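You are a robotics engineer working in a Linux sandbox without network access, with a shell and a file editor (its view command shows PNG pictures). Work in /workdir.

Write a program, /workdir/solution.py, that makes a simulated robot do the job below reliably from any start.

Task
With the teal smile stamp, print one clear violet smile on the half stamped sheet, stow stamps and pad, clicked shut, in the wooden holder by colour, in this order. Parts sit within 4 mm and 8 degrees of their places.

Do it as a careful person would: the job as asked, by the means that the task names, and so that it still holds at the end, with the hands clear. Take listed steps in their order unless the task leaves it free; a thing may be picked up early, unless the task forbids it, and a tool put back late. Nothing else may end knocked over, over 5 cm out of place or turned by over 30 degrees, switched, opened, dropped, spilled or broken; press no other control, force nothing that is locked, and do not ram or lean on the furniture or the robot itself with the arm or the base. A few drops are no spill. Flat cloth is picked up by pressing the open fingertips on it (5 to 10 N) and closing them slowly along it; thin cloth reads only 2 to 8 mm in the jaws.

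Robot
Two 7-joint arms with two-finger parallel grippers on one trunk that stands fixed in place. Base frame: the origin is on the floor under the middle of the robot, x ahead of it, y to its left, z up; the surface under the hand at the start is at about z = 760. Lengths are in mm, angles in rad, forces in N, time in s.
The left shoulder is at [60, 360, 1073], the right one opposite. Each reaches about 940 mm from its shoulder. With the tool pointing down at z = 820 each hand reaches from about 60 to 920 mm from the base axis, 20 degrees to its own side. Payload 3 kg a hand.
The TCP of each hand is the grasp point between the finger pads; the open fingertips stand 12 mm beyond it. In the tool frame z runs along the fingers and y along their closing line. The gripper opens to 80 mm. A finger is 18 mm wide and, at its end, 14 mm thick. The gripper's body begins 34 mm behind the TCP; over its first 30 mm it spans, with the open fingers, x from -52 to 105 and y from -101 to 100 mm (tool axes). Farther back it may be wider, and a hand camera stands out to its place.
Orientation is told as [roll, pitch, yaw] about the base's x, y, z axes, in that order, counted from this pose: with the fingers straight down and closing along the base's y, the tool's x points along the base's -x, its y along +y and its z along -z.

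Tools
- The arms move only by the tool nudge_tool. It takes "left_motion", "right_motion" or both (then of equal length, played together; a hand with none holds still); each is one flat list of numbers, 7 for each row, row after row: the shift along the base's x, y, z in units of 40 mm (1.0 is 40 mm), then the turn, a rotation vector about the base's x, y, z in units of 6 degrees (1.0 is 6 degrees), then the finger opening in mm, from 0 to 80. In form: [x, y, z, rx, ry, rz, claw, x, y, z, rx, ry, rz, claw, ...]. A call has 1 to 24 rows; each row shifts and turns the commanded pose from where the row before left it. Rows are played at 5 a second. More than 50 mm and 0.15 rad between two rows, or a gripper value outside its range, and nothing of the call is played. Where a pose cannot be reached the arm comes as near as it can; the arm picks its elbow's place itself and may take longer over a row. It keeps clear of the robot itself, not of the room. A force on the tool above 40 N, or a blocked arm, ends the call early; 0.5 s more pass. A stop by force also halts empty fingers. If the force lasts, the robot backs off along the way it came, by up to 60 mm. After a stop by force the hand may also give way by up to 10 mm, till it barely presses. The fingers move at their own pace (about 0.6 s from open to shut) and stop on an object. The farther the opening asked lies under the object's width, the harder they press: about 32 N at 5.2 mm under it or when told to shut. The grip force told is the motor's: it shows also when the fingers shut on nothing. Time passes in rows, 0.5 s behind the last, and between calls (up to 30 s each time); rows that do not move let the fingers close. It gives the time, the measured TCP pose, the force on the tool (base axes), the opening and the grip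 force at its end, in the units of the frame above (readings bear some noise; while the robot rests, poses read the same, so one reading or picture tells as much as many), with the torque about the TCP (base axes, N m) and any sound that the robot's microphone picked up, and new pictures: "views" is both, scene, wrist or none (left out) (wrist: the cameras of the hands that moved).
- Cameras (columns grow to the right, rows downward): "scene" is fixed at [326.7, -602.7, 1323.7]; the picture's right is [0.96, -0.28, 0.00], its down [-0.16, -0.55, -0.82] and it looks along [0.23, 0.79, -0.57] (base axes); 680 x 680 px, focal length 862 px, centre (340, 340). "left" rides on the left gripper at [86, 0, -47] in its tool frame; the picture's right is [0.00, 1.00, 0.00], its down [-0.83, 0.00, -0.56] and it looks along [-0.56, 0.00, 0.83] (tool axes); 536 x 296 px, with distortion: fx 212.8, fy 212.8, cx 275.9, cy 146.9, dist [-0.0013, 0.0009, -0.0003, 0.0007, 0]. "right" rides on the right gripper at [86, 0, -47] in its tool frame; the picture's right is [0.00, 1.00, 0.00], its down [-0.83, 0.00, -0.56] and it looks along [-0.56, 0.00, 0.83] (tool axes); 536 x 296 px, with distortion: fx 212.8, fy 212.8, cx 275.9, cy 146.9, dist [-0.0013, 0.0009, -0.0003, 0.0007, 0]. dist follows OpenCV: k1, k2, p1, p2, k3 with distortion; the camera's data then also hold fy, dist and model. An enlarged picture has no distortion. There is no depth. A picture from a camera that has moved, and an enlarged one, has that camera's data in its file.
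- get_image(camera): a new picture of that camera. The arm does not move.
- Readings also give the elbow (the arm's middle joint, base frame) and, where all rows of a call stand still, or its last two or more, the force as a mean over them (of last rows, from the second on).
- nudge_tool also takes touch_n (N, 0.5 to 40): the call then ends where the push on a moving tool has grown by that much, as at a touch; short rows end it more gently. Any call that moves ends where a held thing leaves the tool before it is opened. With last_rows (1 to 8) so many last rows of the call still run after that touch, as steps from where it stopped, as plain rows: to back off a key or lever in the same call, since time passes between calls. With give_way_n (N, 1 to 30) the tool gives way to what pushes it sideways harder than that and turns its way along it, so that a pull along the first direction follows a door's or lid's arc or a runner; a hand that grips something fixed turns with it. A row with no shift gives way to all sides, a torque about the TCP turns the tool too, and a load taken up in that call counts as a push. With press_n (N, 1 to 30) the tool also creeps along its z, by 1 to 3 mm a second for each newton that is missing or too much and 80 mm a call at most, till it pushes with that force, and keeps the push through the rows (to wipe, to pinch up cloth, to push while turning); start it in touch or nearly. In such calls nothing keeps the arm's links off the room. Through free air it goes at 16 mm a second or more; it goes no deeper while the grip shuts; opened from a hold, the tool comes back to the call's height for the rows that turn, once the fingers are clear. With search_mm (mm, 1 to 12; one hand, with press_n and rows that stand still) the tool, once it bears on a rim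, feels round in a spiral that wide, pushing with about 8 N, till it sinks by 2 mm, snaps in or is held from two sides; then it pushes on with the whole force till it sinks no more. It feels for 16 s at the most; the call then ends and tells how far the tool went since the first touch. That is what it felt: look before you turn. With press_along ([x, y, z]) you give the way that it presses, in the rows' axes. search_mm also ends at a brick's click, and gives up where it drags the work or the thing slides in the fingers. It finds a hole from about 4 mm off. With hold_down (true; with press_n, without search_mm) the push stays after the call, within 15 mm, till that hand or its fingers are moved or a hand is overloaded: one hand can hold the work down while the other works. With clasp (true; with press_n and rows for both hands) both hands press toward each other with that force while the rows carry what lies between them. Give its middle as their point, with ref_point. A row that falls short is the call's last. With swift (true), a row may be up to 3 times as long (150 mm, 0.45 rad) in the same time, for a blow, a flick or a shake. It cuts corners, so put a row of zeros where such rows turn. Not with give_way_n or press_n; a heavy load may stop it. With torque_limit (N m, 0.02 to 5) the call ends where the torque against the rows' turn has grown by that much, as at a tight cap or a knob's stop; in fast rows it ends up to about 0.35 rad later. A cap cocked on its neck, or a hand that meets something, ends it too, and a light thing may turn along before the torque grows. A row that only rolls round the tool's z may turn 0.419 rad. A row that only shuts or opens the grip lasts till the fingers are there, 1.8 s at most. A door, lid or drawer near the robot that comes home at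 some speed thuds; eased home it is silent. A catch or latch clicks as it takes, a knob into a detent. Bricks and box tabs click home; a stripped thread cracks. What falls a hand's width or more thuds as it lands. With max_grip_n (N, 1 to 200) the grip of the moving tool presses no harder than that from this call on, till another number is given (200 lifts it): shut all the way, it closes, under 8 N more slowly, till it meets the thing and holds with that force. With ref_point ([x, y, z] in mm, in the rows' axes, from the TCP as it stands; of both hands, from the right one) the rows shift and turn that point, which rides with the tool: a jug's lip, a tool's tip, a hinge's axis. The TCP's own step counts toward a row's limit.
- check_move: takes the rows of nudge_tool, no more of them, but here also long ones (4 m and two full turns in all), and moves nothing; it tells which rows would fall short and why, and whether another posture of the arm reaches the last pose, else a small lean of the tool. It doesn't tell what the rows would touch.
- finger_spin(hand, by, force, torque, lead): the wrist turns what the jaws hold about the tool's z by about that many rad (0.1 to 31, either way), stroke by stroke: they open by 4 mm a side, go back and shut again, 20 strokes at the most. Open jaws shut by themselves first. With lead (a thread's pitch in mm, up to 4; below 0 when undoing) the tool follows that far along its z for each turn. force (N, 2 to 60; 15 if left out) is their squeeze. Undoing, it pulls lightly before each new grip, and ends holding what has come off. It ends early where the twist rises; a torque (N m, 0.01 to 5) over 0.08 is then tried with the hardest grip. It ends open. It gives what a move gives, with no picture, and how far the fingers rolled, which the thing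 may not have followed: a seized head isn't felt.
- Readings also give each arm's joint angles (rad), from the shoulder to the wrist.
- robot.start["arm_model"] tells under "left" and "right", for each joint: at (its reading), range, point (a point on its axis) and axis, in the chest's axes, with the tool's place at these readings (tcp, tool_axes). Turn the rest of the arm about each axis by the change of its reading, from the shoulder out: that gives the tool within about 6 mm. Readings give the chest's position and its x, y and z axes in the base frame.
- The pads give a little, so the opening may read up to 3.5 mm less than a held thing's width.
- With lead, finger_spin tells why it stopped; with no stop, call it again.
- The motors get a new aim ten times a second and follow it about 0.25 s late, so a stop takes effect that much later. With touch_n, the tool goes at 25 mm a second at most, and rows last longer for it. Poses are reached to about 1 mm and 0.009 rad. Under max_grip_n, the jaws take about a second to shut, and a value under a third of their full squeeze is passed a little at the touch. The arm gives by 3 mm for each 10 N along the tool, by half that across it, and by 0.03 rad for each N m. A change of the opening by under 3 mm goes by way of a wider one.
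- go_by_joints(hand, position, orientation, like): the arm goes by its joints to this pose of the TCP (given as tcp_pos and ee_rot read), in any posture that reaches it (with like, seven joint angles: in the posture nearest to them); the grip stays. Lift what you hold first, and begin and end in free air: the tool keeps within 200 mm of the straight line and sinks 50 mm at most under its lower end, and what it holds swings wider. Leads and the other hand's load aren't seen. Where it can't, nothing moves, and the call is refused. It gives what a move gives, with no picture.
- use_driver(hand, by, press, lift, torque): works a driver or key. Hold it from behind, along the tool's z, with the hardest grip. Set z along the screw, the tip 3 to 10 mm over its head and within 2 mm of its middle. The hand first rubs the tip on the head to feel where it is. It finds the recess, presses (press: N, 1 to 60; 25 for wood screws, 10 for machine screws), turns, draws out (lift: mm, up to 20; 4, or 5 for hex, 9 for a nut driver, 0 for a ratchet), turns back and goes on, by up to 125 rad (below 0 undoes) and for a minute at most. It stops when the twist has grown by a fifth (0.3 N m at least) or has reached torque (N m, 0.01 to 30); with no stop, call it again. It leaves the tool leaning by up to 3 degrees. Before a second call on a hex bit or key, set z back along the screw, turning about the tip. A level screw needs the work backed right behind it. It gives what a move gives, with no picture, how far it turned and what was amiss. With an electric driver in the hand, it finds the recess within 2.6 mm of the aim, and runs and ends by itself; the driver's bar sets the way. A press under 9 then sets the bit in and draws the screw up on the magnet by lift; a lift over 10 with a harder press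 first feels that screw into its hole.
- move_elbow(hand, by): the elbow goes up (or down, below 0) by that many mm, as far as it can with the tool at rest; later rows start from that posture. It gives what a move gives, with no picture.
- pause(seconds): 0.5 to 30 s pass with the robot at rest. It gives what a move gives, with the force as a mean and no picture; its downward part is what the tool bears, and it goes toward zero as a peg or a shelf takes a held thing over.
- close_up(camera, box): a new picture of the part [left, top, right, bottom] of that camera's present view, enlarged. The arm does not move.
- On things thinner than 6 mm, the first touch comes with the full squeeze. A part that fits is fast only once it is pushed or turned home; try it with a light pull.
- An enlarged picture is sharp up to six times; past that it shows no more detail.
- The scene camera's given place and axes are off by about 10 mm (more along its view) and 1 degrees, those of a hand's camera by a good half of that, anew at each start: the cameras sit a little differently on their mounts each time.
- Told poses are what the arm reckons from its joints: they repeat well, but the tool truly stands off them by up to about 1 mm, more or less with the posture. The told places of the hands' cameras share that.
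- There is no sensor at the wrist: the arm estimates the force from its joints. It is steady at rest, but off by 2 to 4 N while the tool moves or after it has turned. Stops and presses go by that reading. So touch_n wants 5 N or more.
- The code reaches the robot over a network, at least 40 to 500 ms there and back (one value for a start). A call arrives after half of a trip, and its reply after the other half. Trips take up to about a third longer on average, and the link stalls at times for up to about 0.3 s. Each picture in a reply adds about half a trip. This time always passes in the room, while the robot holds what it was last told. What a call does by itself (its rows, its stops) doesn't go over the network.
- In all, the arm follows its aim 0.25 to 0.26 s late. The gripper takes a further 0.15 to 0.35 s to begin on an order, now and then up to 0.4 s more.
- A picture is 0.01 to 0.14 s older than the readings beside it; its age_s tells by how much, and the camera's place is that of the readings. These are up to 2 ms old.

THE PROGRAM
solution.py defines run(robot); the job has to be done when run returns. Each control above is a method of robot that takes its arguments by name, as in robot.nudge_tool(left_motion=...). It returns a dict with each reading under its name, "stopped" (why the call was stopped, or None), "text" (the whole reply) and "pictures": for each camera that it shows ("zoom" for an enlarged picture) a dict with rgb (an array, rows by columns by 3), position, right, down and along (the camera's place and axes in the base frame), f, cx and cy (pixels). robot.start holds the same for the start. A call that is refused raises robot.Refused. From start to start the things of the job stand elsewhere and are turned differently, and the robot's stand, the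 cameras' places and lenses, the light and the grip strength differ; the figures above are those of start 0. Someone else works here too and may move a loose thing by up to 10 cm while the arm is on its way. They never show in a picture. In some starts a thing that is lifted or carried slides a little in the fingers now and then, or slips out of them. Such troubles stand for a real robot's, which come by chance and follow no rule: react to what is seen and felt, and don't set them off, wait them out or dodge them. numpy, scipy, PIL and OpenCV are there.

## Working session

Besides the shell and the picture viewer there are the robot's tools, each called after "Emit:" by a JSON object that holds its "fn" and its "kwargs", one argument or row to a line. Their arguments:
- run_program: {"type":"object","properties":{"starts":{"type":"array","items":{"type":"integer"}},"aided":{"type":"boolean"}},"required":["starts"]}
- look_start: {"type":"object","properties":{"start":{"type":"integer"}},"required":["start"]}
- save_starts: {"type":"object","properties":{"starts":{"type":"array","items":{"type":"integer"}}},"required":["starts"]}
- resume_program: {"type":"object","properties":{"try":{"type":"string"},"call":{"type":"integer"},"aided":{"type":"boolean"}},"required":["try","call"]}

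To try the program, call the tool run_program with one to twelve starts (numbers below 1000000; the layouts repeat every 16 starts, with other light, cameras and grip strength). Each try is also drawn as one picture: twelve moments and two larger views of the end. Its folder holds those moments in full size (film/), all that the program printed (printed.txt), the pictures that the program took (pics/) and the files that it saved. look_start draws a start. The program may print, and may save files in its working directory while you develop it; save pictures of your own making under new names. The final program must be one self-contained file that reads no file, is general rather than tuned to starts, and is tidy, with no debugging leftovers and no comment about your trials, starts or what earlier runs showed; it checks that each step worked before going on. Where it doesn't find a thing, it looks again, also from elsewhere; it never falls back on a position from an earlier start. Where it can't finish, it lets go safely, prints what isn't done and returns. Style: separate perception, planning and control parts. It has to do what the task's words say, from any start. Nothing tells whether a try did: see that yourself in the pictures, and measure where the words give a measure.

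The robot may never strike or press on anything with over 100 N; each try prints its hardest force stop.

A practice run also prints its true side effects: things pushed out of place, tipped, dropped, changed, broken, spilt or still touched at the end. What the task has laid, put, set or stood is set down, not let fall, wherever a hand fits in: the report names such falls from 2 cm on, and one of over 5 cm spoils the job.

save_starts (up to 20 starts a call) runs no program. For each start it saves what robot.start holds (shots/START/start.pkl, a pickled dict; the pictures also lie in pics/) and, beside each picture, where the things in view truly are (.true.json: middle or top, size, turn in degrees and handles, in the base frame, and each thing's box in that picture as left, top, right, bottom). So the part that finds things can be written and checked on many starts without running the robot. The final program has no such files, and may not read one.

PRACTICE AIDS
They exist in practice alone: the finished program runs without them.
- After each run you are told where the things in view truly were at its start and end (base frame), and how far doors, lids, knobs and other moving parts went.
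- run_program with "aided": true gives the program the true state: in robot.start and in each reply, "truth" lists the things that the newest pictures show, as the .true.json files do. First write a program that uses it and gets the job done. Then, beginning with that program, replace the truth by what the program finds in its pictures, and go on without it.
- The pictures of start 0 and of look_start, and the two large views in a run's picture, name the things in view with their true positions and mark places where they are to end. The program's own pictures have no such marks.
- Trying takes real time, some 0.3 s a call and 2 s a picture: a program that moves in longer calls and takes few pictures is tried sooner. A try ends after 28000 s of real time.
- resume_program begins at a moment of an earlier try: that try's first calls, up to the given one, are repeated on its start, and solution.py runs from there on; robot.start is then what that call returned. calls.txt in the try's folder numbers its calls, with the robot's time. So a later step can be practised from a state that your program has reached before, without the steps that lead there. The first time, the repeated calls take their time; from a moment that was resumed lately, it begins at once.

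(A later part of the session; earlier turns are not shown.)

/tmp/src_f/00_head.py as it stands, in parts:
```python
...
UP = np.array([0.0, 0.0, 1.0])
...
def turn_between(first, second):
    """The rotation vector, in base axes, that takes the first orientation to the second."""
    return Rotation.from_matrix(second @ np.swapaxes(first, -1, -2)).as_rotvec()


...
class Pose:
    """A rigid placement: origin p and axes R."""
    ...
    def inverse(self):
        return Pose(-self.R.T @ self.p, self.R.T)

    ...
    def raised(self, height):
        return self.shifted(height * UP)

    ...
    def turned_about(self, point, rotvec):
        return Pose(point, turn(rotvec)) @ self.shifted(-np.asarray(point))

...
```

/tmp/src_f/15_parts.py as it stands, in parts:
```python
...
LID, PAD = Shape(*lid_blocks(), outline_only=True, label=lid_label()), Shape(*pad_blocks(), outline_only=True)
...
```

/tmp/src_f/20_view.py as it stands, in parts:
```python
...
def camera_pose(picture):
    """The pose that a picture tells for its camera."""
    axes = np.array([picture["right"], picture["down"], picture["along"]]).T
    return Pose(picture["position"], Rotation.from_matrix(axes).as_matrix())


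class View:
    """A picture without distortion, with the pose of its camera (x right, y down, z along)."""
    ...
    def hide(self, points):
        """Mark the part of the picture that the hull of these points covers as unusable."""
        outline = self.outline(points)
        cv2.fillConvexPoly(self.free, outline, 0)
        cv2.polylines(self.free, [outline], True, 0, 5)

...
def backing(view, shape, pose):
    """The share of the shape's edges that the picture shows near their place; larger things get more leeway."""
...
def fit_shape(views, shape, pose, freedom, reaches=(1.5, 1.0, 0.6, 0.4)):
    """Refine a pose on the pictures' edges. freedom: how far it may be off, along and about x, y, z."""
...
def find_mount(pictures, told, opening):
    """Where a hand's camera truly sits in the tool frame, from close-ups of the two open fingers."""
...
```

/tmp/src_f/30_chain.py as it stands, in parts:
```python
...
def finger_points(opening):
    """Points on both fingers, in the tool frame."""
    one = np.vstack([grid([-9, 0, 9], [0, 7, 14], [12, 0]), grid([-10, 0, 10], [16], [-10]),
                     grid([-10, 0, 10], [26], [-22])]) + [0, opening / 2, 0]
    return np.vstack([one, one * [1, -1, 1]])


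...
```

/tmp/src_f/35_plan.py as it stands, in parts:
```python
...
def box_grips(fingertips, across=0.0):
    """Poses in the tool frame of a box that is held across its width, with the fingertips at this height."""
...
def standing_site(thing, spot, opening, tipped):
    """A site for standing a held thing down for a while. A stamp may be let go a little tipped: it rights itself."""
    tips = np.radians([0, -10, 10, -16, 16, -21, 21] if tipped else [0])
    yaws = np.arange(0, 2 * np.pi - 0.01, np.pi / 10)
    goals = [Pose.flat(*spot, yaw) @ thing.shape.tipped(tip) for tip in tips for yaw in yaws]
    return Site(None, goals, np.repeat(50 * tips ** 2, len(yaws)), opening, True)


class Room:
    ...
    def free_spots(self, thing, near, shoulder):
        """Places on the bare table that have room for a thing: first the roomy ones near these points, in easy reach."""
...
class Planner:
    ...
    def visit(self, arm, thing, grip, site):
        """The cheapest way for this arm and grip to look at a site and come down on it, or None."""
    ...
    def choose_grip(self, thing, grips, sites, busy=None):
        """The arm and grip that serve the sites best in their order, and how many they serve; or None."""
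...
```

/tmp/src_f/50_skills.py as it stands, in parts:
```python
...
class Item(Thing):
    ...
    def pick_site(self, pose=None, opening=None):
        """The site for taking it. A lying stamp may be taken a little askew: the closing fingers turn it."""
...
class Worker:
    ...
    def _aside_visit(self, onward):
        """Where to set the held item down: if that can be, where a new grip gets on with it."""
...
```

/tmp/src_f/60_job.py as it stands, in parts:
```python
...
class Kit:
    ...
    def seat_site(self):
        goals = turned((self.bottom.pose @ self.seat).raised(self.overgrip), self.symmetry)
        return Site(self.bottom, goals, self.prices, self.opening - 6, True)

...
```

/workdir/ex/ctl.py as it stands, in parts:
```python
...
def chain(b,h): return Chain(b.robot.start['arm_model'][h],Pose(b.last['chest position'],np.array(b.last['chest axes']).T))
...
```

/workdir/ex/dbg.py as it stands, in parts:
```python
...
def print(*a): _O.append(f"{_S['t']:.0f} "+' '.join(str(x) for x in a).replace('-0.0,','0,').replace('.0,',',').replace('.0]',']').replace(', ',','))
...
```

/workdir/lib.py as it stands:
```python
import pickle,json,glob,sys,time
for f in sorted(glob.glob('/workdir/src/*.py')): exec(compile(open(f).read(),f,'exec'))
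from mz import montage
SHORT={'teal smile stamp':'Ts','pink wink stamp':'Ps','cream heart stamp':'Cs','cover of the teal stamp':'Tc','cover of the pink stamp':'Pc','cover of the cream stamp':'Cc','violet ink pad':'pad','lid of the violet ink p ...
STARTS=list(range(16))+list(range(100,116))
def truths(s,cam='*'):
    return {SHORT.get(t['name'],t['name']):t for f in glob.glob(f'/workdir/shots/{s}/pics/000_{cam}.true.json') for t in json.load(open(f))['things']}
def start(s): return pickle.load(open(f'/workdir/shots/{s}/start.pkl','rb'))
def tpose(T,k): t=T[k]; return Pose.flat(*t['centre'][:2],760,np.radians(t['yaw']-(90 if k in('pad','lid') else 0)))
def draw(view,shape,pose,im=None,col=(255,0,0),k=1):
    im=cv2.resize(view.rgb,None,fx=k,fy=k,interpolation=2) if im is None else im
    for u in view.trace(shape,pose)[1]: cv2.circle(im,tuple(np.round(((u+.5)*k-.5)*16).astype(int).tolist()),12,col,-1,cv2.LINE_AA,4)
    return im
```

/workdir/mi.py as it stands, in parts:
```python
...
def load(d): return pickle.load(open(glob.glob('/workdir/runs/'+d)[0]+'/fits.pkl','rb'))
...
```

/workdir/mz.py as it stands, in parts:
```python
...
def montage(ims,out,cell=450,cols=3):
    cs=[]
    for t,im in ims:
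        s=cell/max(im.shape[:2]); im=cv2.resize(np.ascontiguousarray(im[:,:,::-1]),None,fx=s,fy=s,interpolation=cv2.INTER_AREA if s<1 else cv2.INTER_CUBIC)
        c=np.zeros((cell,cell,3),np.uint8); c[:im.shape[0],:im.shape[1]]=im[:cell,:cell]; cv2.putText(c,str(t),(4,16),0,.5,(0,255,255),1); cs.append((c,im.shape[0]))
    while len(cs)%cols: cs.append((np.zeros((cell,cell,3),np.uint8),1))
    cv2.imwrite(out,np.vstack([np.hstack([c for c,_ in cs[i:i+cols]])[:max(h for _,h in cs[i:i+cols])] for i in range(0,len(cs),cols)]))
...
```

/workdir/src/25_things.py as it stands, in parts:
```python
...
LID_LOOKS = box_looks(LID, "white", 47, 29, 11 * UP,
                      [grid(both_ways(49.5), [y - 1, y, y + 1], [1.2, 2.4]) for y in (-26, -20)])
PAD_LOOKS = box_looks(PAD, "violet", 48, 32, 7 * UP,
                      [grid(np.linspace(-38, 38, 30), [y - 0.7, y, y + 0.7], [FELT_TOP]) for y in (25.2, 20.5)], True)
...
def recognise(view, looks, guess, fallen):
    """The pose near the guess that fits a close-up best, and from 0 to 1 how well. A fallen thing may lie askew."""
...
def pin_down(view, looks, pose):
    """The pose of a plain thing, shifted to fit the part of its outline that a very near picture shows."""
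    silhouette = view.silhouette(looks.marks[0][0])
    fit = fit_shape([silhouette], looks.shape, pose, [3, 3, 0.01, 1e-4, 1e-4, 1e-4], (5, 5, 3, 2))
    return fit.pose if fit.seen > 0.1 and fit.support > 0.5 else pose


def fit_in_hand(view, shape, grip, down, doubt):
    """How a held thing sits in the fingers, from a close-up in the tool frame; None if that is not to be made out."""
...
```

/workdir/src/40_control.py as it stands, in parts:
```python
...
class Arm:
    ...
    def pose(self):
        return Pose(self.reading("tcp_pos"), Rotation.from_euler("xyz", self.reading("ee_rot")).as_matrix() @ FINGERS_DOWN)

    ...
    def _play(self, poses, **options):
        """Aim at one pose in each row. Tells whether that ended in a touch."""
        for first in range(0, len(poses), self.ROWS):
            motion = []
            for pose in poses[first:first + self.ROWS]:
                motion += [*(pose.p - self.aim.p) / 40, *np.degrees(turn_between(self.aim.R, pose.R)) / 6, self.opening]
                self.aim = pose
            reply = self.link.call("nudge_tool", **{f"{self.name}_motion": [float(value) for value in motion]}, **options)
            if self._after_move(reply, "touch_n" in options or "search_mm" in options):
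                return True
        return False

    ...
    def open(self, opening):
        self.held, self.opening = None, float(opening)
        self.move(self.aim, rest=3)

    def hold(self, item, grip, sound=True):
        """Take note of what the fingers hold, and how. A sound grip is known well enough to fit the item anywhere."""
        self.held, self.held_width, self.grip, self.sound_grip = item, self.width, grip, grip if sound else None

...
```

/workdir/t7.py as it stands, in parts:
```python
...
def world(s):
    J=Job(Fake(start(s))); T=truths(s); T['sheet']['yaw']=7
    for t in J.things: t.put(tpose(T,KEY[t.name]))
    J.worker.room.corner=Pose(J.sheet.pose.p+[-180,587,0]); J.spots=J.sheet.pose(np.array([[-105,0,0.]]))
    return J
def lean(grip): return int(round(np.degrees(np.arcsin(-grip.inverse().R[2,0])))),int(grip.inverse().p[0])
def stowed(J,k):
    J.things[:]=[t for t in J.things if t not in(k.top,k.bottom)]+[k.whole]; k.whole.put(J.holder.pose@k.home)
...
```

```bash
cd /workdir; tail -52 runs/068_start251/calls.txt | tr '\n' ';' | sed 's/ s / /g; s/nudge_tool/n/g'; echo; ls runs/068_start251/pics | grep png | tail -24 | tr '\n' ' '; cat runs/068_start251/pics/$(ls runs/068_start251/pics | grep json | tail -1); cat mi.py; sed -n '/^class Room/,/^class Planner/p' src/35_plan.py; grep -n -A14 'def standing_site' src/35_plan.py
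```

```text
261 382.1 get_image;262 382.4 close_up;263 383.8 n;264 385.2 n;265 385.4 get_image;266 387.4 n;267 388.6 n;268 389.7 n;269 392.0 n;270 393.8 n;271 395.1 n;272 397.8 go_by_joints;273 400.5 go_by_joints;274 400.7 close_up;275 401.1 get_image;276 401.4 close_up;277 404.0 n;278 406.2 n;279 406.5 close_up;280 406.9 close_up;281 408.5 n;282 409.7 n;283 410.8 n;284 411.9 n;285 414.2 n;286 416.2 n;287 417.5 n;288 419.2 n;289 421.2 n;290 422.3 n;291 424.2 n;292 425.6 n;293 427.3 n;294 428.6 n;295 428.9 close_up;296 430.6 close_up;297 431.2 close_up;298 431.9 close_up;299 432.5 close_up;300 434.5 close_up;301 436.6 close_up;302 438.3 close_up;303 438.9 close_up;304 440.8 close_up;305 441.5 close_up;306 445.8 n;307 447.1 pause;308 448.6 n;309 450.4 n;310 451.5 n;311 453.9 go_by_joints;312 456.2 go_by_joints;
277_zoom.png 278_right.png 279_zoom.png 283_zoom.png 293_zoom.png 298_right.png 299_zoom.png 302_right.png 312_zoom.png 313_right.png 314_zoom.png 317_zoom.png 318_zoom.png 334_zoom.png 335_zoom.png 336_zoom.png 337_zoom.png 338_zoom.png 339_zoom.png 340_zoom.png 341_zoom.png 343_zoom.png 344_zoom.png 345_zoom.png {"position": [627.2, -229.9, 879.6], "right": [-0.7253, -0.6883, -0.0038], "down": [-0.571, 0.5986, 0.5617], "along": [-0.3843, 0.4097, -0.8273], "f": 275.8, "cx": 283.9, "cy": 99.7, "age_s": 0.051}from lib import *
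def load(d): return pickle.load(open(glob.glob('/workdir/runs/'+d)[0]+'/fits.pkl','rb'))
def view(e):
    v=View(dict(rgb=e['rgb'],f=e['f'],cx=e['c'][0]+.5,cy=e['c'][1]+.5),Pose(*e['cam'])); v.free=np.unpackbits(e['free'])[:v.free.size].reshape(v.free.shape).copy(); return v
def im(e): return draw(view(e),globals()[e['shape']],Pose(*e['pose'])) if e['shape'] else e['rgb']
if __name__=='__main__':
    ims=[]
    for a in sys.argv[3:]:
        d,sel=a.split(':'); F=load(d)
        for q in sel.split(','): ims+=[(f"#{i} {e['tag']}",im(e)) for i,e in enumerate(F) if (q.isdigit() and i==int(q)) or (not q.isdigit() and q in e['tag'])]
    montage(ims,'v/z.png',int(sys.argv[1]),int(sys.argv[2]))
class Room:
    """What the arms have to keep clear of."""

    WALL_LEAD = 38.0

    def __init__(self, things):
        self.corner, self.things = None, things

    def others(self, spared=None):
        return [thing for thing in self.things if thing is not spared and thing.pose is not None]

    def wall_gap(self, points):
        x, y, _ = np.moveaxis(self.corner.inverse()(points), -1, 0)
        return np.minimum(corner_distance(np.stack([-self.WALL_LEAD - x, -y], -1)), TABLE_DEPTH + 10 - x)

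    def table_gap(self, points, spared=None):
        """Distance from the table and from the things on it, exact up to 30 mm."""
        gap = points[..., 2] - TABLE_TOP
        for thing in self.others(spared):
            near = ((points - thing.pose.p) ** 2).sum(-1) < (thing.shape.radius + 30) ** 2
            gap[near] = np.minimum(gap[near], thing.shape.gap(thing.pose.inverse()(points[near])))
        return gap

    def filled(self, points, spared):
        """Which of these points lie inside the table or inside a thing."""
        inside = [thing.shape.contains(thing.pose.inverse()(points)) for thing in self.others(spared)]
        return np.any([(self.corner.inverse()(points) * [-1, 1, 1] < 0).all(1), *inside], axis=0)

    def can_rest(self, thing, pose):
        """Whether there is room for a thing at this pose, and something under it."""
        foot = pose(thing.looks.marks[0][1])
        foot[:, 2] = pose(thing.shape.hull)[:, 2].min()
        body = foot + max(4.5, thing.shape.foot_radius / 6) * UP
        return self.filled(foot - 2 * UP, thing).mean() > 0.15 and self.filled(body, thing).mean() < 0.5

    def free_spots(self, thing, near, shoulder):
        """Places on the bare table that have room for a thing: first the roomy ones near these points, in easy reach."""
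        spots = self.corner(grid(np.arange(80, 440, 25), np.arange(-850, -100, 25), [0]))
        gaps = [other.shape.gap(other.pose.inverse()(spots + 4.5 * UP)) for other in self.others(thing)]
        cost = 3 * worry(np.min(gaps, 0) - thing.shape.foot_radius, 8, 50)
        cost += np.linalg.norm((spots[:, None] - near)[..., :2], axis=2).mean(1) / 100
        cost += np.maximum(np.linalg.norm((spots - shoulder)[:, :2], axis=1) - 700, 0) / 25
        return spots[np.argsort(cost)[:np.isfinite(cost).sum()]]


class Planner:
66:def standing_site(thing, spot, opening, tipped):
67-    """A site for standing a held thing down for a while. A stamp may be let go a little tipped: it rights itself."""
68-    tips = np.radians([0, -10, 10, -16, 16, -21, 21] if tipped else [0])
69-    yaws = np.arange(0, 2 * np.pi - 0.01, np.pi / 10)
70-    goals = [Pose.flat(*spot, yaw) @ thing.shape.tipped(tip) for tip in tips for yaw in yaws]
71-    return Site(None, goals, np.repeat(50 * tips ** 2, len(yaws)), opening, True)
72-
73-
74-class Room:
75-    """What the arms have to keep clear of."""
76-
77-    WALL_LEAD = 38.0
78-
79-    def __init__(self, things):
80-        self.corner, self.things = None, things
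```

View /workdir/runs/068_start251/film.png

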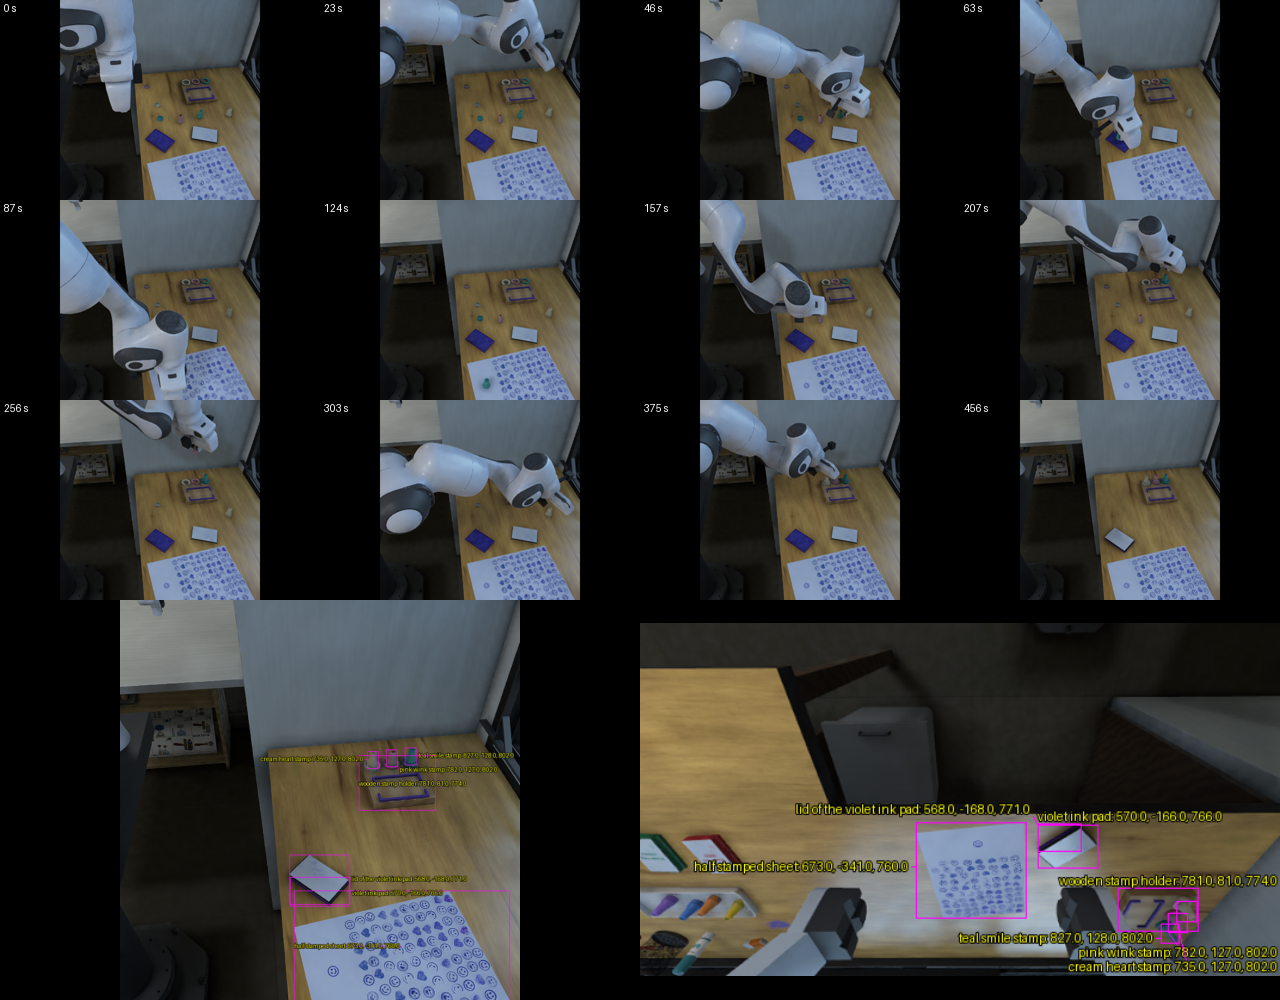

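```bash
cd /workdir; python3 - <<'E'
from mi import *
ims=[(n,cv2.imread(f'runs/068_start251/pics/{n}_zoom.png')[...,::-1].copy()) for n in ('299','312','317','318','334','345')]
montage(ims,'v/z.png',480,3)
E
sed -n '/    def hand(self/,/    def route/p' src/35_plan.py
```

```text
    def hand(self, arm, opening, load=NOTHING):
        return Hand(arm, gripper_points(self.mounts[arm]), finger_points(opening), load)

    def tool_cost(self, hand, p, R, spared=None, floor=None):
        """For each tool pose: how near hand and load come to anything, or to a floor that they are to stay above."""
        cost = np.zeros(len(p))
        for points, least, ample in ((hand.body, 4, 22), (hand.fingers, 1, 12), (hand.load, 6, 18)):
            if len(points):
                placed = points @ R.transpose(0, 2, 1) + p[:, None]
                cost += 3 * worry(self.room.wall_gap(placed).min(1), 6, 40)
                cost += 2 * worry(self.room.table_gap(placed, spared).min(1), least, ample)
                if floor:
                    cost += worry(placed[..., 2].min(1) - floor, 0, 8)
        return cost

    def arm_cost(self, arm, q, posture):
        """For each posture: how near it comes to the joints' ends, to full stretch, to the room and the other arm."""
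        chain = self.chains[arm]
        centres, radii = chain.spheres(posture), chain.sphere_radii
        other = next(spheres for name, spheres in self.resting.items() if name != arm)
        apart = np.linalg.norm(centres[:, ::2, None] - other[::2], axis=3).min((1, 2))
        ends = np.minimum(q - chain.range[:, 0], chain.range[:, 1] - q).min(1)
        return (worry(ends, 0.1, 0.45) + 4 * worry(q[:, 3], 0.6, 1.2) + 2 * worry(apart, 140, 230)
                + 4 * worry((self.room.wall_gap(centres) - radii).min(1), 6, 55)
                + worry((centres[..., 2] - radii).min(1) - TABLE_TOP, 42, 75))

    def blind_view(self, hand):
        """An empty picture of the hand's camera in the tool frame, with what fingers and load cover marked."""
        view = View({"rgb": np.zeros((148, 268, 3)), "f": 110.0, "cx": 134.0, "cy": 74.0}, self.mounts[hand.arm])
        for points in (*np.split(hand.fingers, 2), hand.load):
            if len(points):
                view.hide(points)
        return view

    def _looks(self, hand, hovers, R, thing, target):
        """For each hovering pose, the two best places to look at the target from, and their costs."""
        ahead = np.cross(R[:, :, 1], UP)
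        shifts = self.LOOK_SHIFTS @ np.stack([ahead, R[:, :, 1], 0 * ahead + UP], 1)
        every_R = np.repeat(R, shifts.shape[1], 0)
        cost = np.max([self.tool_cost(hand, (hovers[:, None] + part * shifts).reshape(-1, 3), every_R, thing)
                       for part in (0.5, 1)], 0).reshape(shifts.shape[:2])
        cost += np.linalg.norm(self.LOOK_SHIFTS, axis=1) / 300
        looks = hovers[:, None] + shifts
        if target is not None:
            outline = target.pose(target.shape.edges(1000 * UP)[0])
            outline = outline[np.linspace(0, len(outline) - 1, 40).astype(int)]
            local = (outline - looks.reshape(-1, 1, 3)) @ every_R
            cost += 4 * (1 - self.blind_view(hand).shows(local).mean(1)).reshape(cost.shape)
        best = np.argsort(cost, axis=1)[:, :2]
        return np.take_along_axis(looks, best[..., None], 1), np.take_along_axis(cost, best, 1)

    def visit(self, arm, thing, grip, site):
        """The cheapest way for this arm and grip to look at a site and come down on it, or None."""
        tools = [goal @ grip.inverse() for goal in site.goals]
        p, R = np.array([tool.p for tool in tools]), np.array([tool.R for tool in tools])
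        bare, loaded = self.hand(arm, site.opening), self.hand(arm, site.opening, grip(thing.shape.hull))
        cost = site.prices + np.max([self.tool_cost(bare, p + height * UP, R, thing) for height in (0, 15, 35)], 0)
        goals = np.flatnonzero(np.isfinite(cost))
        if not len(goals):
            return None
        p, R, cost = p[goals], R[goals], cost[goals]
        lowest = (R[:, 2] @ np.vstack(loaded[1:]).T).min(1) + p[:, 2]
        hovers = p + np.outer(CARRY_HEIGHT + np.maximum(TABLE_TOP - lowest, 0), UP)
        looks, look_costs = self._looks(loaded if site.loaded else bare, hovers, R, thing, site.target)
        tool, look, swivel = grid(range(len(p)), range(2), range(len(self.SWIVELS))).astype(int).T
        chain, R = self.chains[arm], R[tool]
        cost = cost[tool] + look_costs[tool, look]
        q, posture, miss = chain.solve(p[tool], R, self.SWIVELS[swivel])
        strain = self.arm_cost(arm, q, posture) + worry(-miss, -0.3, -0.1)
        cost += 0.5 * q[:, 2] ** 2 + 0.2 * q[:, 4] ** 2 + 0.03 * np.abs(q[:, 6])
        for stop in (hovers[tool], looks[tool, look]):
            before = q
            q, posture, miss = chain.follow(q, stop, R, 5)
            leap = np.abs(q - before).max(1)
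            strain = np.maximum(strain, self.arm_cost(arm, q, posture) + worry(-miss, -0.3, -0.1) + worry(-leap, -1, -0.6))
        cost += self._dislike(q)
        best = np.argmin(cost + strain)
        if not np.isfinite(cost[best] + strain[best]):
            return None
        return Visit(cost[best] + strain[best], goals[tool[best]], Pose(hovers[tool[best]], R[best]),
                     Pose(looks[tool[best], look[best]], R[best]), q[best])

    def choose_grip(self, thing, grips, sites, busy=None):
        """The arm and grip that serve the sites best in their order, and how many they serve; or None."""
        best, least = None, np.inf
        for (price, grip), arm in itertools.product(sorted(grips, key=lambda entry: entry[0]), ("right", "left")):
            total, served = price + 0.5 * (arm != busy), 0
            while served < len(sites) and total < least:
                visit = self.visit(arm, thing, grip, sites[served])
                if visit is None:
                    total += self.REGRIP_PRICE * (len(sites) - served) if served else np.inf
                    break
                total, served = total + visit.cost, served + 1
            if total < least:
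                best, least = (arm, grip, served), total
        return best

    def viewpoint(self, hand, spot, yaws, lean, distance):
        """Pose and joints for a look at a spot, with the first of these yaws that suits the arm; or None."""
        mount = self.mounts[hand.arm]
        rank, swivel, _ = grid(range(len(yaws)), self.SWIVELS, [0]).T
        R = np.array([tool_axes(yaws[int(k)], lean) for k in rank])
        p = spot - R @ mount([0, 0, distance])
        q, posture, miss = self.chains[hand.arm].solve(p, R, swivel)
        cost = (self.arm_cost(hand.arm, q, posture) + worry(-miss, -0.3, -0.1) + 0.3 * rank + 0.5 * swivel ** 2
                + 3 * self.tool_cost(hand, p, R, floor=TABLE_TOP + CARRY_HEIGHT) + self._dislike(q))
        best = cost.argmin()
        return (Pose(p[best], R[best]), q[best]) if np.isfinite(cost[best]) else None

    def _route_costs(self, hand, routes):
        """Short routes with ample room are cheap; a load is to stay low and over the table."""
        parts = np.linspace(0, 1, 40 // routes.shape[1] + 8)[1:, None]
        q = (routes[:, :-1, None] + parts * np.diff(routes, axis=1)[:, :, None]).reshape(-1, 7)
        posture = self.chains[hand.arm].forward(q)
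        cost = self.arm_cost(hand.arm, q, posture).reshape(len(routes), -1)
        open_still = np.repeat(np.isfinite(cost).all(1), cost.shape[1])
        cost.reshape(-1)[open_still] += self.tool_cost(hand, posture.p[open_still], posture.R[open_still],
                                                       floor=TABLE_TOP + STAMP.height + 4)
        if len(hand.load):
            inward, _, height = self.room.corner.inverse()(posture.p).T
            cost += (np.clip((50 - inward) / 25, 0, 4) + np.clip((height - 120) / 60, 0, 3)).reshape(cost.shape)
        leaving = np.abs(q - routes[0, 0]).max(1).reshape(cost.shape) < 0.04
        cost[leaving] = np.minimum(cost[leaving], 4)
        length = np.linalg.norm(np.diff(posture.p.reshape(len(routes), -1, 3), axis=1), axis=2).sum(1)
        return cost.max(1) + cost.mean(1) + length / 500 + 0.15 * routes.shape[1]

    def route(self, hand, start, end):
```

View /workdir/v/z.png

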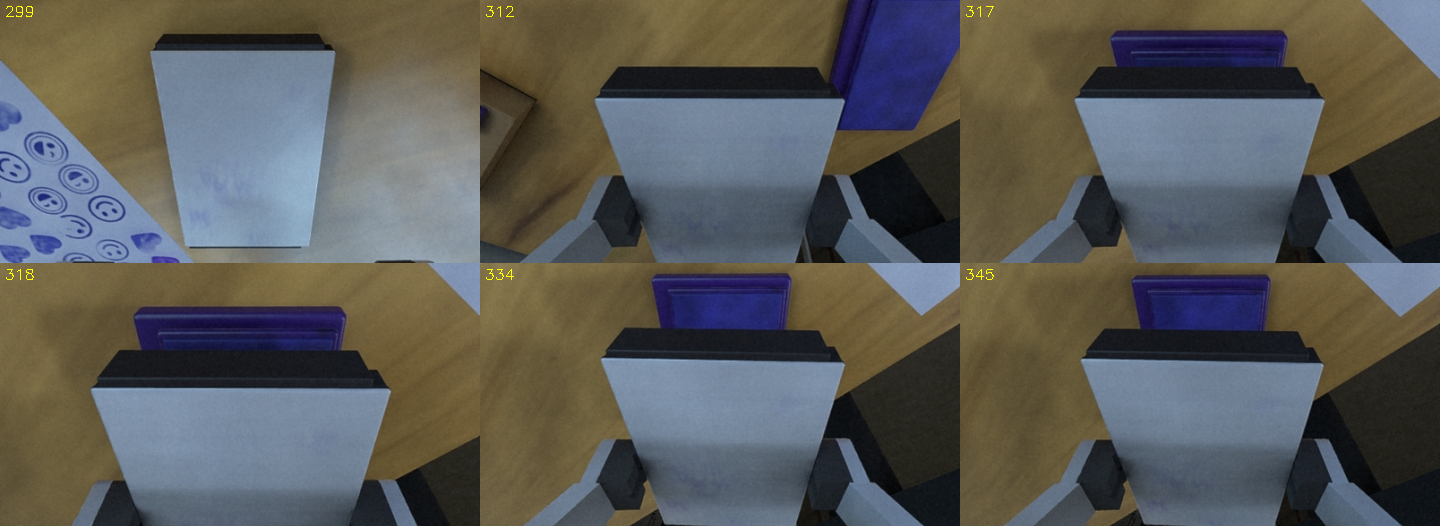

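```bash
cd /workdir; for f in runs/06[03]_*/out.txt runs/051_*/out.txt; do grep -B5 'press 15' $f | grep -E 'touch|press|heard' | sed -E 's/^[0-9]+ +//; s/\[[-0-9.]+,[-0-9.]+,([0-9]{3}[.0-9]*)\]/\1/' | tr '\n' ' '; echo ${f:14:3}; done | grep press; sed -n 1,25p t7.py; grep -n -A8 'def finger_points' src/*.py; grep -n -A6 'def tipped' src/10*.py; grep -n -A6 'def worry' src/*.py; grep -n -A8 'def _dislike' src/*.py; grep -l 'aside lid' runs/*/out.txt | tail -3
```

```text
touch [0.2,0.3,-1] w 58.8  heard snap press 8 782.3  press 15 782.3  224
touch [0.4,0.1,0.3] w 58.6  heard snap press 8 781.7  press 15 781.6  225
touch [-0.4,-0.1,-1.3] w 58.7  heard snap press 8 784.1  press 15 784  226
touch [0.4,-0.2,-0.4] w 58.7  heard snap press 8 783.5  press 15 783.4  227
touch [0.4,0.1,0.2] w 58.5  heard snap press 8 782.8  press 15 782.7  228
touch [0.2,0.3,0.3] w 58.6  heard snap press 8 782.2  press 15 782.1  229
touch [0.1,0.1,-1] w 58.6  heard snap press 8 781.8  press 15 781.7  230
touch [0.3,0.1,0.6] w 58.7  heard snap press 8 782.3  press 15 782.2  231
touch [0.3,0,-0] w 58.6  press 8 788  press 15 787.8  touch [0.3,-0.3,0.2] w 58.6  press 8 783.2  press 15 783  touch [0.4,-0.3,0.3] w 58.6  heard snap press 8 781.7  press 15 781  232
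touch [0.4,-0.1,0.4] w 58.7  heard snap press 8 781.9  press 15 781.8  233
touch [0.2,0.2,0] w 59.1  heard snap press 8 783.3  press 15 783.2  234
touch [0.1,0.1,0] w 58.5  heard snap press 8 782.4  press 15 782.2  235
touch [0,0,0.3] w 58.6  heard snap press 8 782.1  press 15 782  236
touch [0.5,0.4,0.6] w 58.6  heard snap press 8 782.4  press 15 782.3  237
touch [-0.7,0.8,-1] w 58.7  heard snap press 8 783.7  press 15 783.6  238
touch [0.2,0.3,0.2] w 58.5  heard snap press 8 782.1  press 15 782  239
touch [-0.4,-0.5,-0.5] w 58.8  heard snap press 8 783  press 15 782.9  240
touch [0.1,-0.4,0.5] w 58.5  heard snap press 8 781.9  press 15 781.8  241
touch [0.2,0.5,-0.6] w 58.5  heard snap press 8 782.4  press 15 782.3  242
touch [0.6,0,-1.9] w 58.7  heard snap press 8 781.7  press 15 781.7  243
touch [0.6,-0.1,0.1] w 58.5  heard snap press 8 783.2  press 15 783  244
touch [-0.1,0.1,0.4] w 58.8  heard snap press 8 784  press 15 784  215
touch [0.7,-0.2,0.2] w 58.7  heard snap press 8 782.2  press 15 782.2  216
touch [-0.1,0,-0.9] w 58.5  heard snap press 8 782.2  press 15 782.1  219
touch [0.3,-0.1,0.1] w 58.9  heard snap press 8 783.2  press 15 783.2  220
touch [0.7,0.3,0.3] w 58.8  heard snap press 8 783.3  press 15 783.2  221
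touch [0.1,0.4,0.3] w 58.8  heard snap press 8 782.5  press 15 782.4  222
touch [0.1,0.2,0.2] w 58.5  heard snap press 8 782.3  press 15 782.3  223
from lib import *
class Fake:
    class Refused(Exception): pass
    def __init__(s,d): s.start=d
KEY={'teal stamp':'Ts','pink stamp':'Ps','cream stamp':'Cs','teal cover':'Tc','pink cover':'Pc','cream cover':'Cc','pad':'pad','lid':'lid','holder':'hold','sheet':'sheet'}
def world(s):
    J=Job(Fake(start(s))); T=truths(s); T['sheet']['yaw']=7
    for t in J.things: t.put(tpose(T,KEY[t.name]))
    J.worker.room.corner=Pose(J.sheet.pose.p+[-180,587,0]); J.spots=J.sheet.pose(np.array([[-105,0,0.]]))
    return J
def lean(grip): return int(round(np.degrees(np.arcsin(-grip.inverse().R[2,0])))),int(grip.inverse().p[0])
def stowed(J,k):
    J.things[:]=[t for t in J.things if t not in(k.top,k.bottom)]+[k.whole]; k.whole.put(J.holder.pose@k.home)
if __name__=='__main__':
  for s in map(int,sys.argv[2:]):
    J=world(s); P=J.worker.planner; t0=time.time(); out=[]
    for k in J.kits:
        if sys.argv[1]=='all' or k.name=='pad':
            t=k.top; sites=[t.pick_site()]+([J.ink_site(),J.print_site()] if t is J.stamp else [])+[f() for f in k.sites_of_top]
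            r=P.choose_grip(t,t.grips,sites,'right')
            if r is None: out.append(t.name+' NONE')
            else:
                arm,g,n=r; V=[P.visit(arm,t,g,x) for x in sites[:n]]
                out.append(f"{t.name[:4]} {arm[0]}{lean(g)} {'' if n==len(sites) else 'RELAY'}{[round(float(v.cost),1) for v in V]}".replace(', ',',')+(str([int(v.goal) for v in V]) if k.name=='pad' else ''))
        stowed(J,k)
src/30_chain.py:18:def finger_points(opening):
src/30_chain.py-19-    """Points on both fingers, in the tool frame."""
src/30_chain.py-20-    one = np.vstack([grid([-9, 0, 9], [0, 7, 14], [12, 0]), grid([-10, 0, 10], [16], [-10]),
src/30_chain.py-21-                     grid([-10, 0, 10], [26], [-22])]) + [0, opening / 2, 0]
src/30_chain.py-22-    return np.vstack([one, one * [1, -1, 1]])
src/30_chain.py-23-
src/30_chain.py-24-
src/30_chain.py-25-class Chain:
src/30_chain.py-26-    """Kinematics of one arm for batches of joint angles, with its links as spheres."""
137:    def tipped(self, angle):
138-        """The pose in which the thing touches the level 0, tipped by this angle about its y."""
139-        R = turn([0, angle, 0])
140-        return Pose(-(self.hull @ R[2]).min() * UP, R)
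141-
142-    def displacement(self, first, second):
143-        """How far any of its points moves between two poses."""
src/35_plan.py:17:def worry(gap, least, ample):
src/35_plan.py-18-    """A cost that is 0 for an ample gap, 1 for the least allowed and endless below that."""
src/35_plan.py-19-    return np.where(gap < least, np.inf, np.clip((ample - gap) / (ample - least), 0, 1) ** 2)
src/35_plan.py-20-
src/35_plan.py-21-
src/35_plan.py-22-def stamp_grips():
src/35_plan.py-23-    """Poses of a stamp in the tool frame, each with its price: upright is best, leaning reaches farther."""
src/35_plan.py:139:    def _dislike(self, q):
src/35_plan.py-140-        return 2 * np.exp(-((q[:, None] - self.shunned) ** 2).sum(2) / 0.2).sum(1)
src/35_plan.py-141-
src/35_plan.py-142-    def hand(self, arm, opening, load=NOTHING):
src/35_plan.py-143-        return Hand(arm, gripper_points(self.mounts[arm]), finger_points(opening), load)
src/35_plan.py-144-
src/35_plan.py-145-    def tool_cost(self, hand, p, R, spared=None, floor=None):
src/35_plan.py-146-        """For each tool pose: how near hand and load come to anything, or to a floor that they are to stay above."""
src/35_plan.py-147-        cost = np.zeros(len(p))
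runs/045_start9/out.txt
runs/046_start214/out.txt
runs/060_start232/out.txt
```

```bash
cd /workdir; cat > t53.py <<'E'
from t7 import *
for s in range(16):
    J=world(s); P=J.worker.planner; w=J.worker
    for k in J.kits[:3]: stowed(J,k)
    k=J.kits[3]; t=k.top; arm,g,n=P.choose_grip(t,t.grips,[t.pick_site(),k.seat_site()],'right')
    sp=w.room.free_spots(t,J.pad.pose.p[None],w.arms[arm].chain.shoulder)
    g2=(g.inverse().raised(3)).inverse()
    print(s,arm,lean(g),len(sp),[sum(P.visit(arm,t,gg,standing_site(t,x,t.opening,False)) is not None for x in sp[:90:9]) for gg in (g,g2)])
E
python3 t53.py; ls runs/068_start251/pics | head -24 | grep png | tr '\n' ' '; grep -n -A16 'def find_mount' src/20_view.py; grep -n -A4 'def camera_pose' src/*.py
```

```text
0 right (0, 0) 188 [10, 10]
1 right (0, 0) 177 [7, 7]
2 right (12, 0) 171 [9, 9]
3 right (0, 0) 176 [9, 9]
4 right (0, 0) 193 [10, 10]
5 right (0, 0) 180 [9, 9]
6 right (12, 0) 162 [10, 10]
7 right (0, 0) 198 [9, 9]
8 right (0, 0) 153 [9, 9]
9 right (0, 0) 156 [9, 9]
10 right (12, 0) 160 [6, 6]
11 right (0, 0) 178 [10, 10]
12 left (0, 0) 174 [9, 9]
13 right (0, 0) 172 [10, 10]
14 right (0, 0) 166 [9, 9]
15 right (0, 0) 195 [10, 10]
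000_left.png 000_right.png 000_scene.png 001_zoom.png 002_zoom.png 003_zoom.png 004_zoom.png 005_zoom.png 006_zoom.png 007_zoom.png 008_zoom.png 009_scene.png 218:def find_mount(pictures, told, opening):
219-    """Where a hand's camera truly sits in the tool frame, from close-ups of the two open fingers."""
220-    fingers = finger_lines(opening)
221-    views = [View(picture, told) for picture in pictures]
222-    fits = []
223-    for depth in range(-24, 25, 4):
224-        guess = Pose(depth * told.R[:, 2])
225-        tips, rays = [], []
226-        for view, side in zip(views, (-1, 1)):
227-            tips.append(np.array([4, side * (opening / 2 + 7), -2]))
228-            pixel = view.project(guess(tips[-1])) + best_shift(view, fingers, guess, 16)[0]
229-            rays.append(np.append((pixel - view.centre) / view.f, 1))
230-        gap = rays[1] - rays[0]
231-        middle = told(np.mean(rays, 0) * np.linalg.norm(tips[1] - tips[0]) / np.linalg.norm(gap))
232-        R = turn(np.arctan2(gap[1], gap[0]) * told.R[:, 2])
233-        guess = Pose(middle - R @ np.mean(tips, 0), R)
234-        fits.append(fit_shape(views, fingers, guess, [9, 9, 9, 0.03, 0.03, 0.03], (1.0, 0.7, 0.4, 0.25, 0.2)))
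src/20_view.py:15:def camera_pose(picture):
src/20_view.py-16-    """The pose that a picture tells for its camera."""
src/20_view.py-17-    axes = np.array([picture["right"], picture["down"], picture["along"]]).T
src/20_view.py-18-    return Pose(picture["position"], Rotation.from_matrix(axes).as_matrix())
src/20_view.py-19-
```

```bash
cd /workdir; cat > t54.py <<'E'
from mi import *
import json
D='runs/068_start251/pics/'
def pic(n): d=json.load(open(D+n+'.json')); d['rgb']=cv2.imread(D+n+'.png')[...,::-1].copy(); return d
def sh(p): return np.round(p.p,1).tolist(),np.round(Rotation.from_matrix(p.R).as_euler('xyz',degrees=True),1).tolist()
from t7 import world
J=world(11); told=J.worker.arms['right'].told_mount
mount,s=find_mount([pic('007_zoom'),pic('008_zoom')],told,80.0); print(sh(told),sh(mount),s)
def tool(n): return camera_pose(pic(n))@told.inverse()
for n in ('299_zoom','302_right','312_zoom','314_zoom','317_zoom','318_zoom','334_zoom'): print(n,sh(tool(n)))
ims=[]
def V(n,w,T=None):
    T=T or tool(n); v=View(pic(n),T@mount)
    for pts in np.split(finger_points(w),2): v.hide(T(pts))
    return v
lid=J.kits[3].top
v=V('299_zoom',72); p,sc=recognise(v,LID_LOOKS,lid.pose,False); print('lid',sh(p),sc,sh(lid.pose)); ims.append(('299',draw(v,LID,p)))
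g=[g for c,g in box_grips(3) if c==0]; g=min(g,key=lambda g:np.linalg.norm(turn_between((p@g.inverse()).R,tool('302_right').R)))
for n in ('312_zoom','317_zoom','334_zoom','335_zoom'):
    T=tool(n); v=V(n,58.6,Pose())
    if n[:3]=='334': g=g.inverse().raised(3).inverse()
    r=fit_in_hand(v,LID,g,-T.R[2],False); f=fit_shape([v],LID,g,[2,1,2,.01,.03,.01],(2,1.2,.7,.4))
    print(n,r is g,r and sh(r),sh(g),'free',sh(f.pose),round(f.support,2),round(backing(v,LID,g),2)); g=r or g; ims.append((n,draw(v,LID,g)))
    if n[:3]=='312':
        v=V('314_zoom',58.6); v.hide(tool('314_zoom')(g(LID.hull))); q,sc=recognise(v,PAD_LOOKS,J.pad.pose,False); print('pad',sh(q),sc,sh(J.pad.pose))
    if n[:3]=='317':
        v=V('318_zoom',58.6); v.hide(T(g(LID.hull))); q=pin_down(v,PAD_LOOKS,q); print('pin',sh(q)); ims.append(('pin',draw(v,PAD,q)))
montage(ims,'v/z.png',480,3)
E
python3 t54.py
```

```text
([85.7, -0.7, -46.7], [-34.2, -0.0, 90.0]) ([82.3, 3.3, -44.7], [-33.8, -0.0, 90.0]) 0.990521327014218
299_zoom ([747.6, -165.5, 830.6], [179.9, -0.3, 160.2])
302_right ([746.2, -166.0, 804.6], [179.9, -0.3, 160.2])
312_zoom ([631.7, -95.8, 847.8], [-179.5, -0.0, -46.3])
314_zoom ([631.8, -96.0, 847.9], [-179.5, -0.0, -45.8])
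317_zoom ([568.9, -168.3, 804.9], [-179.6, -0.0, -46.3])
318_zoom ([568.9, -168.3, 804.8], [-179.6, -0.0, -46.3])
334_zoom ([567.8, -168.1, 833.0], [-179.8, -0.0, -46.5])
lid ([745.8, -165.7, 760.0], [0.0, 0.0, -19.8]) 0.9887640449438202 ([745.0, -166.0, 760.0], [0.0, 0.0, -20.0])
312_zoom True ([0.0, 0.0, 15.0], [180.0, 0.0, 180.0]) ([0.0, 0.0, 15.0], [180.0, 0.0, 180.0]) free ([0.1, 0.3, 13.8], [-179.6, 0.2, 179.9]) 0.89 0.84
pad ([570.9, -167.5, 760.0], [-0.0, 0.0, 133.9]) 1.0 ([571.0, -167.0, 760.0], [0.0, 0.0, 134.0])
317_zoom True ([0.0, 0.0, 15.0], [180.0, 0.0, 180.0]) ([0.0, 0.0, 15.0], [180.0, 0.0, 180.0]) free ([0.1, 0.3, 13.8], [-179.6, 0.2, 179.9]) 0.9 0.83
pin ([570.6, -167.2, 760.0], [-0.0, -0.0, 133.9])
334_zoom False ([0.2, 0.3, 16.4], [-179.5, -1.5, -179.8]) ([0.0, 0.0, 18.0], [180.0, 0.0, 180.0]) free ([0.2, 0.5, 16.4], [179.4, 0.5, 178.9]) 0.5 0.34
335_zoom True ([0.2, 0.3, 16.4], [-179.5, -1.5, -179.8]) ([0.2, 0.3, 16.4], [-179.5, -1.5, -179.8]) free ([0.3, 0.6, 15.6], [-178.2, -0.7, 179.7]) 0.88 0.7
```

View /workdir/v/z.png

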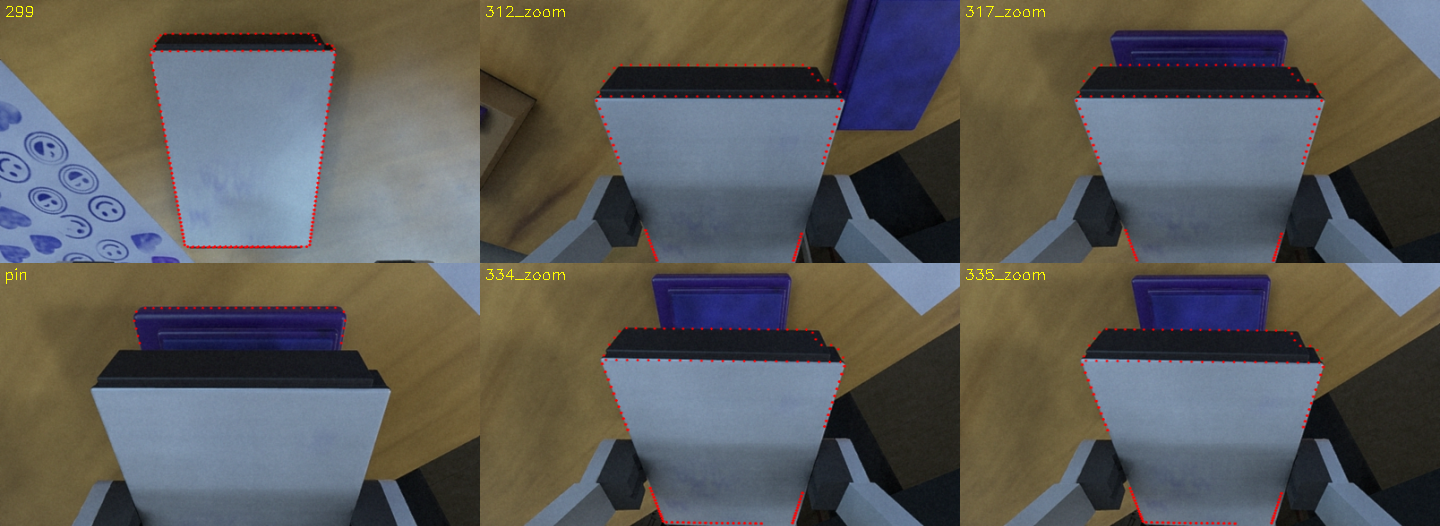

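```bash
cd /workdir; cat >> t54.py <<'E'
from t7 import stowed
for k in J.kits[:3]: stowed(J,k)
w=J.worker; w.arm=a=w.arms['right']; a.mount=w.planner.mounts['right']=mount; a.lens=pic('000_right')
g0=[g for c,g in box_grips(3) if c==0]; g0=min(g0,key=lambda g:np.linalg.norm(turn_between((p@g.inverse()).R,tool('302_right').R)))
print([(n,pic(f'{n}_zoom')['f'],pic(f'{n}_zoom')['cx'],pic(f'{n}_zoom')['cy']) for n in (317,334,335,336,339,340,341,343,345)])
for dz,roll in itertools.product((0,1,2),(-.02,0,.02)):
    g=g0.inverse().raised(dz).inverse().turned_about([0,0,8],[roll,0,0])
    for n in ('334_zoom','335_zoom'): g=fit_in_hand(V(n,58.6,Pose()),LID,g,UP,False) or g
    a.hold(lid,g,False)
    try: w._aside_visit(None); ok=True
    except Trouble: ok=False
    print(dz,roll,sh(g),round(g.inverse()(finger_points(72))[:,2].min(),1),ok)
E
python3 t54.py | tail -10
```

```text
[(317, 279.6, 282.1, 97.0), (334, 277.1, 284.6, 98.7), (335, 275.8, 283.9, 99.7), (336, 275.8, 283.9, 99.7), (339, 275.8, 283.9, 99.7), (340, 275.8, 283.9, 99.7), (341, 275.8, 283.9, 99.7), (343, 275.8, 283.9, 99.7), (345, 275.8, 283.9, 99.7)]
0 -0.02 ([0.0, 0.1, 15.0], [-178.9, 0.0, -180.0]) 2.0 True
0 0 ([0.3, 0.3, 16.4], [-179.5, -1.5, -179.8]) 3.7 True
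0 0.02 ([0.0, -0.1, 15.0], [178.9, 0.0, 180.0]) 2.0 True
1 -0.02 ([0.0, 0.2, 16.0], [-178.9, 0.0, -180.0]) 3.0 True
1 0 ([0.0, 0.0, 16.0], [180.0, 0.0, 180.0]) 4.0 True
1 0.02 ([0.9, -0.1, 13.8], [179.0, 0.1, -179.9]) 0.9 False
2 -0.02 ([0.3, 0.5, 15.6], [-178.3, -0.7, 179.9]) 2.1 True
2 0 ([-0.0, 0.3, 14.7], [-179.4, 0.7, -179.7]) 2.1 True
2 0.02 ([0.0, 0.1, 16.8], [179.4, -1.6, -179.7]) 4.1 True
```

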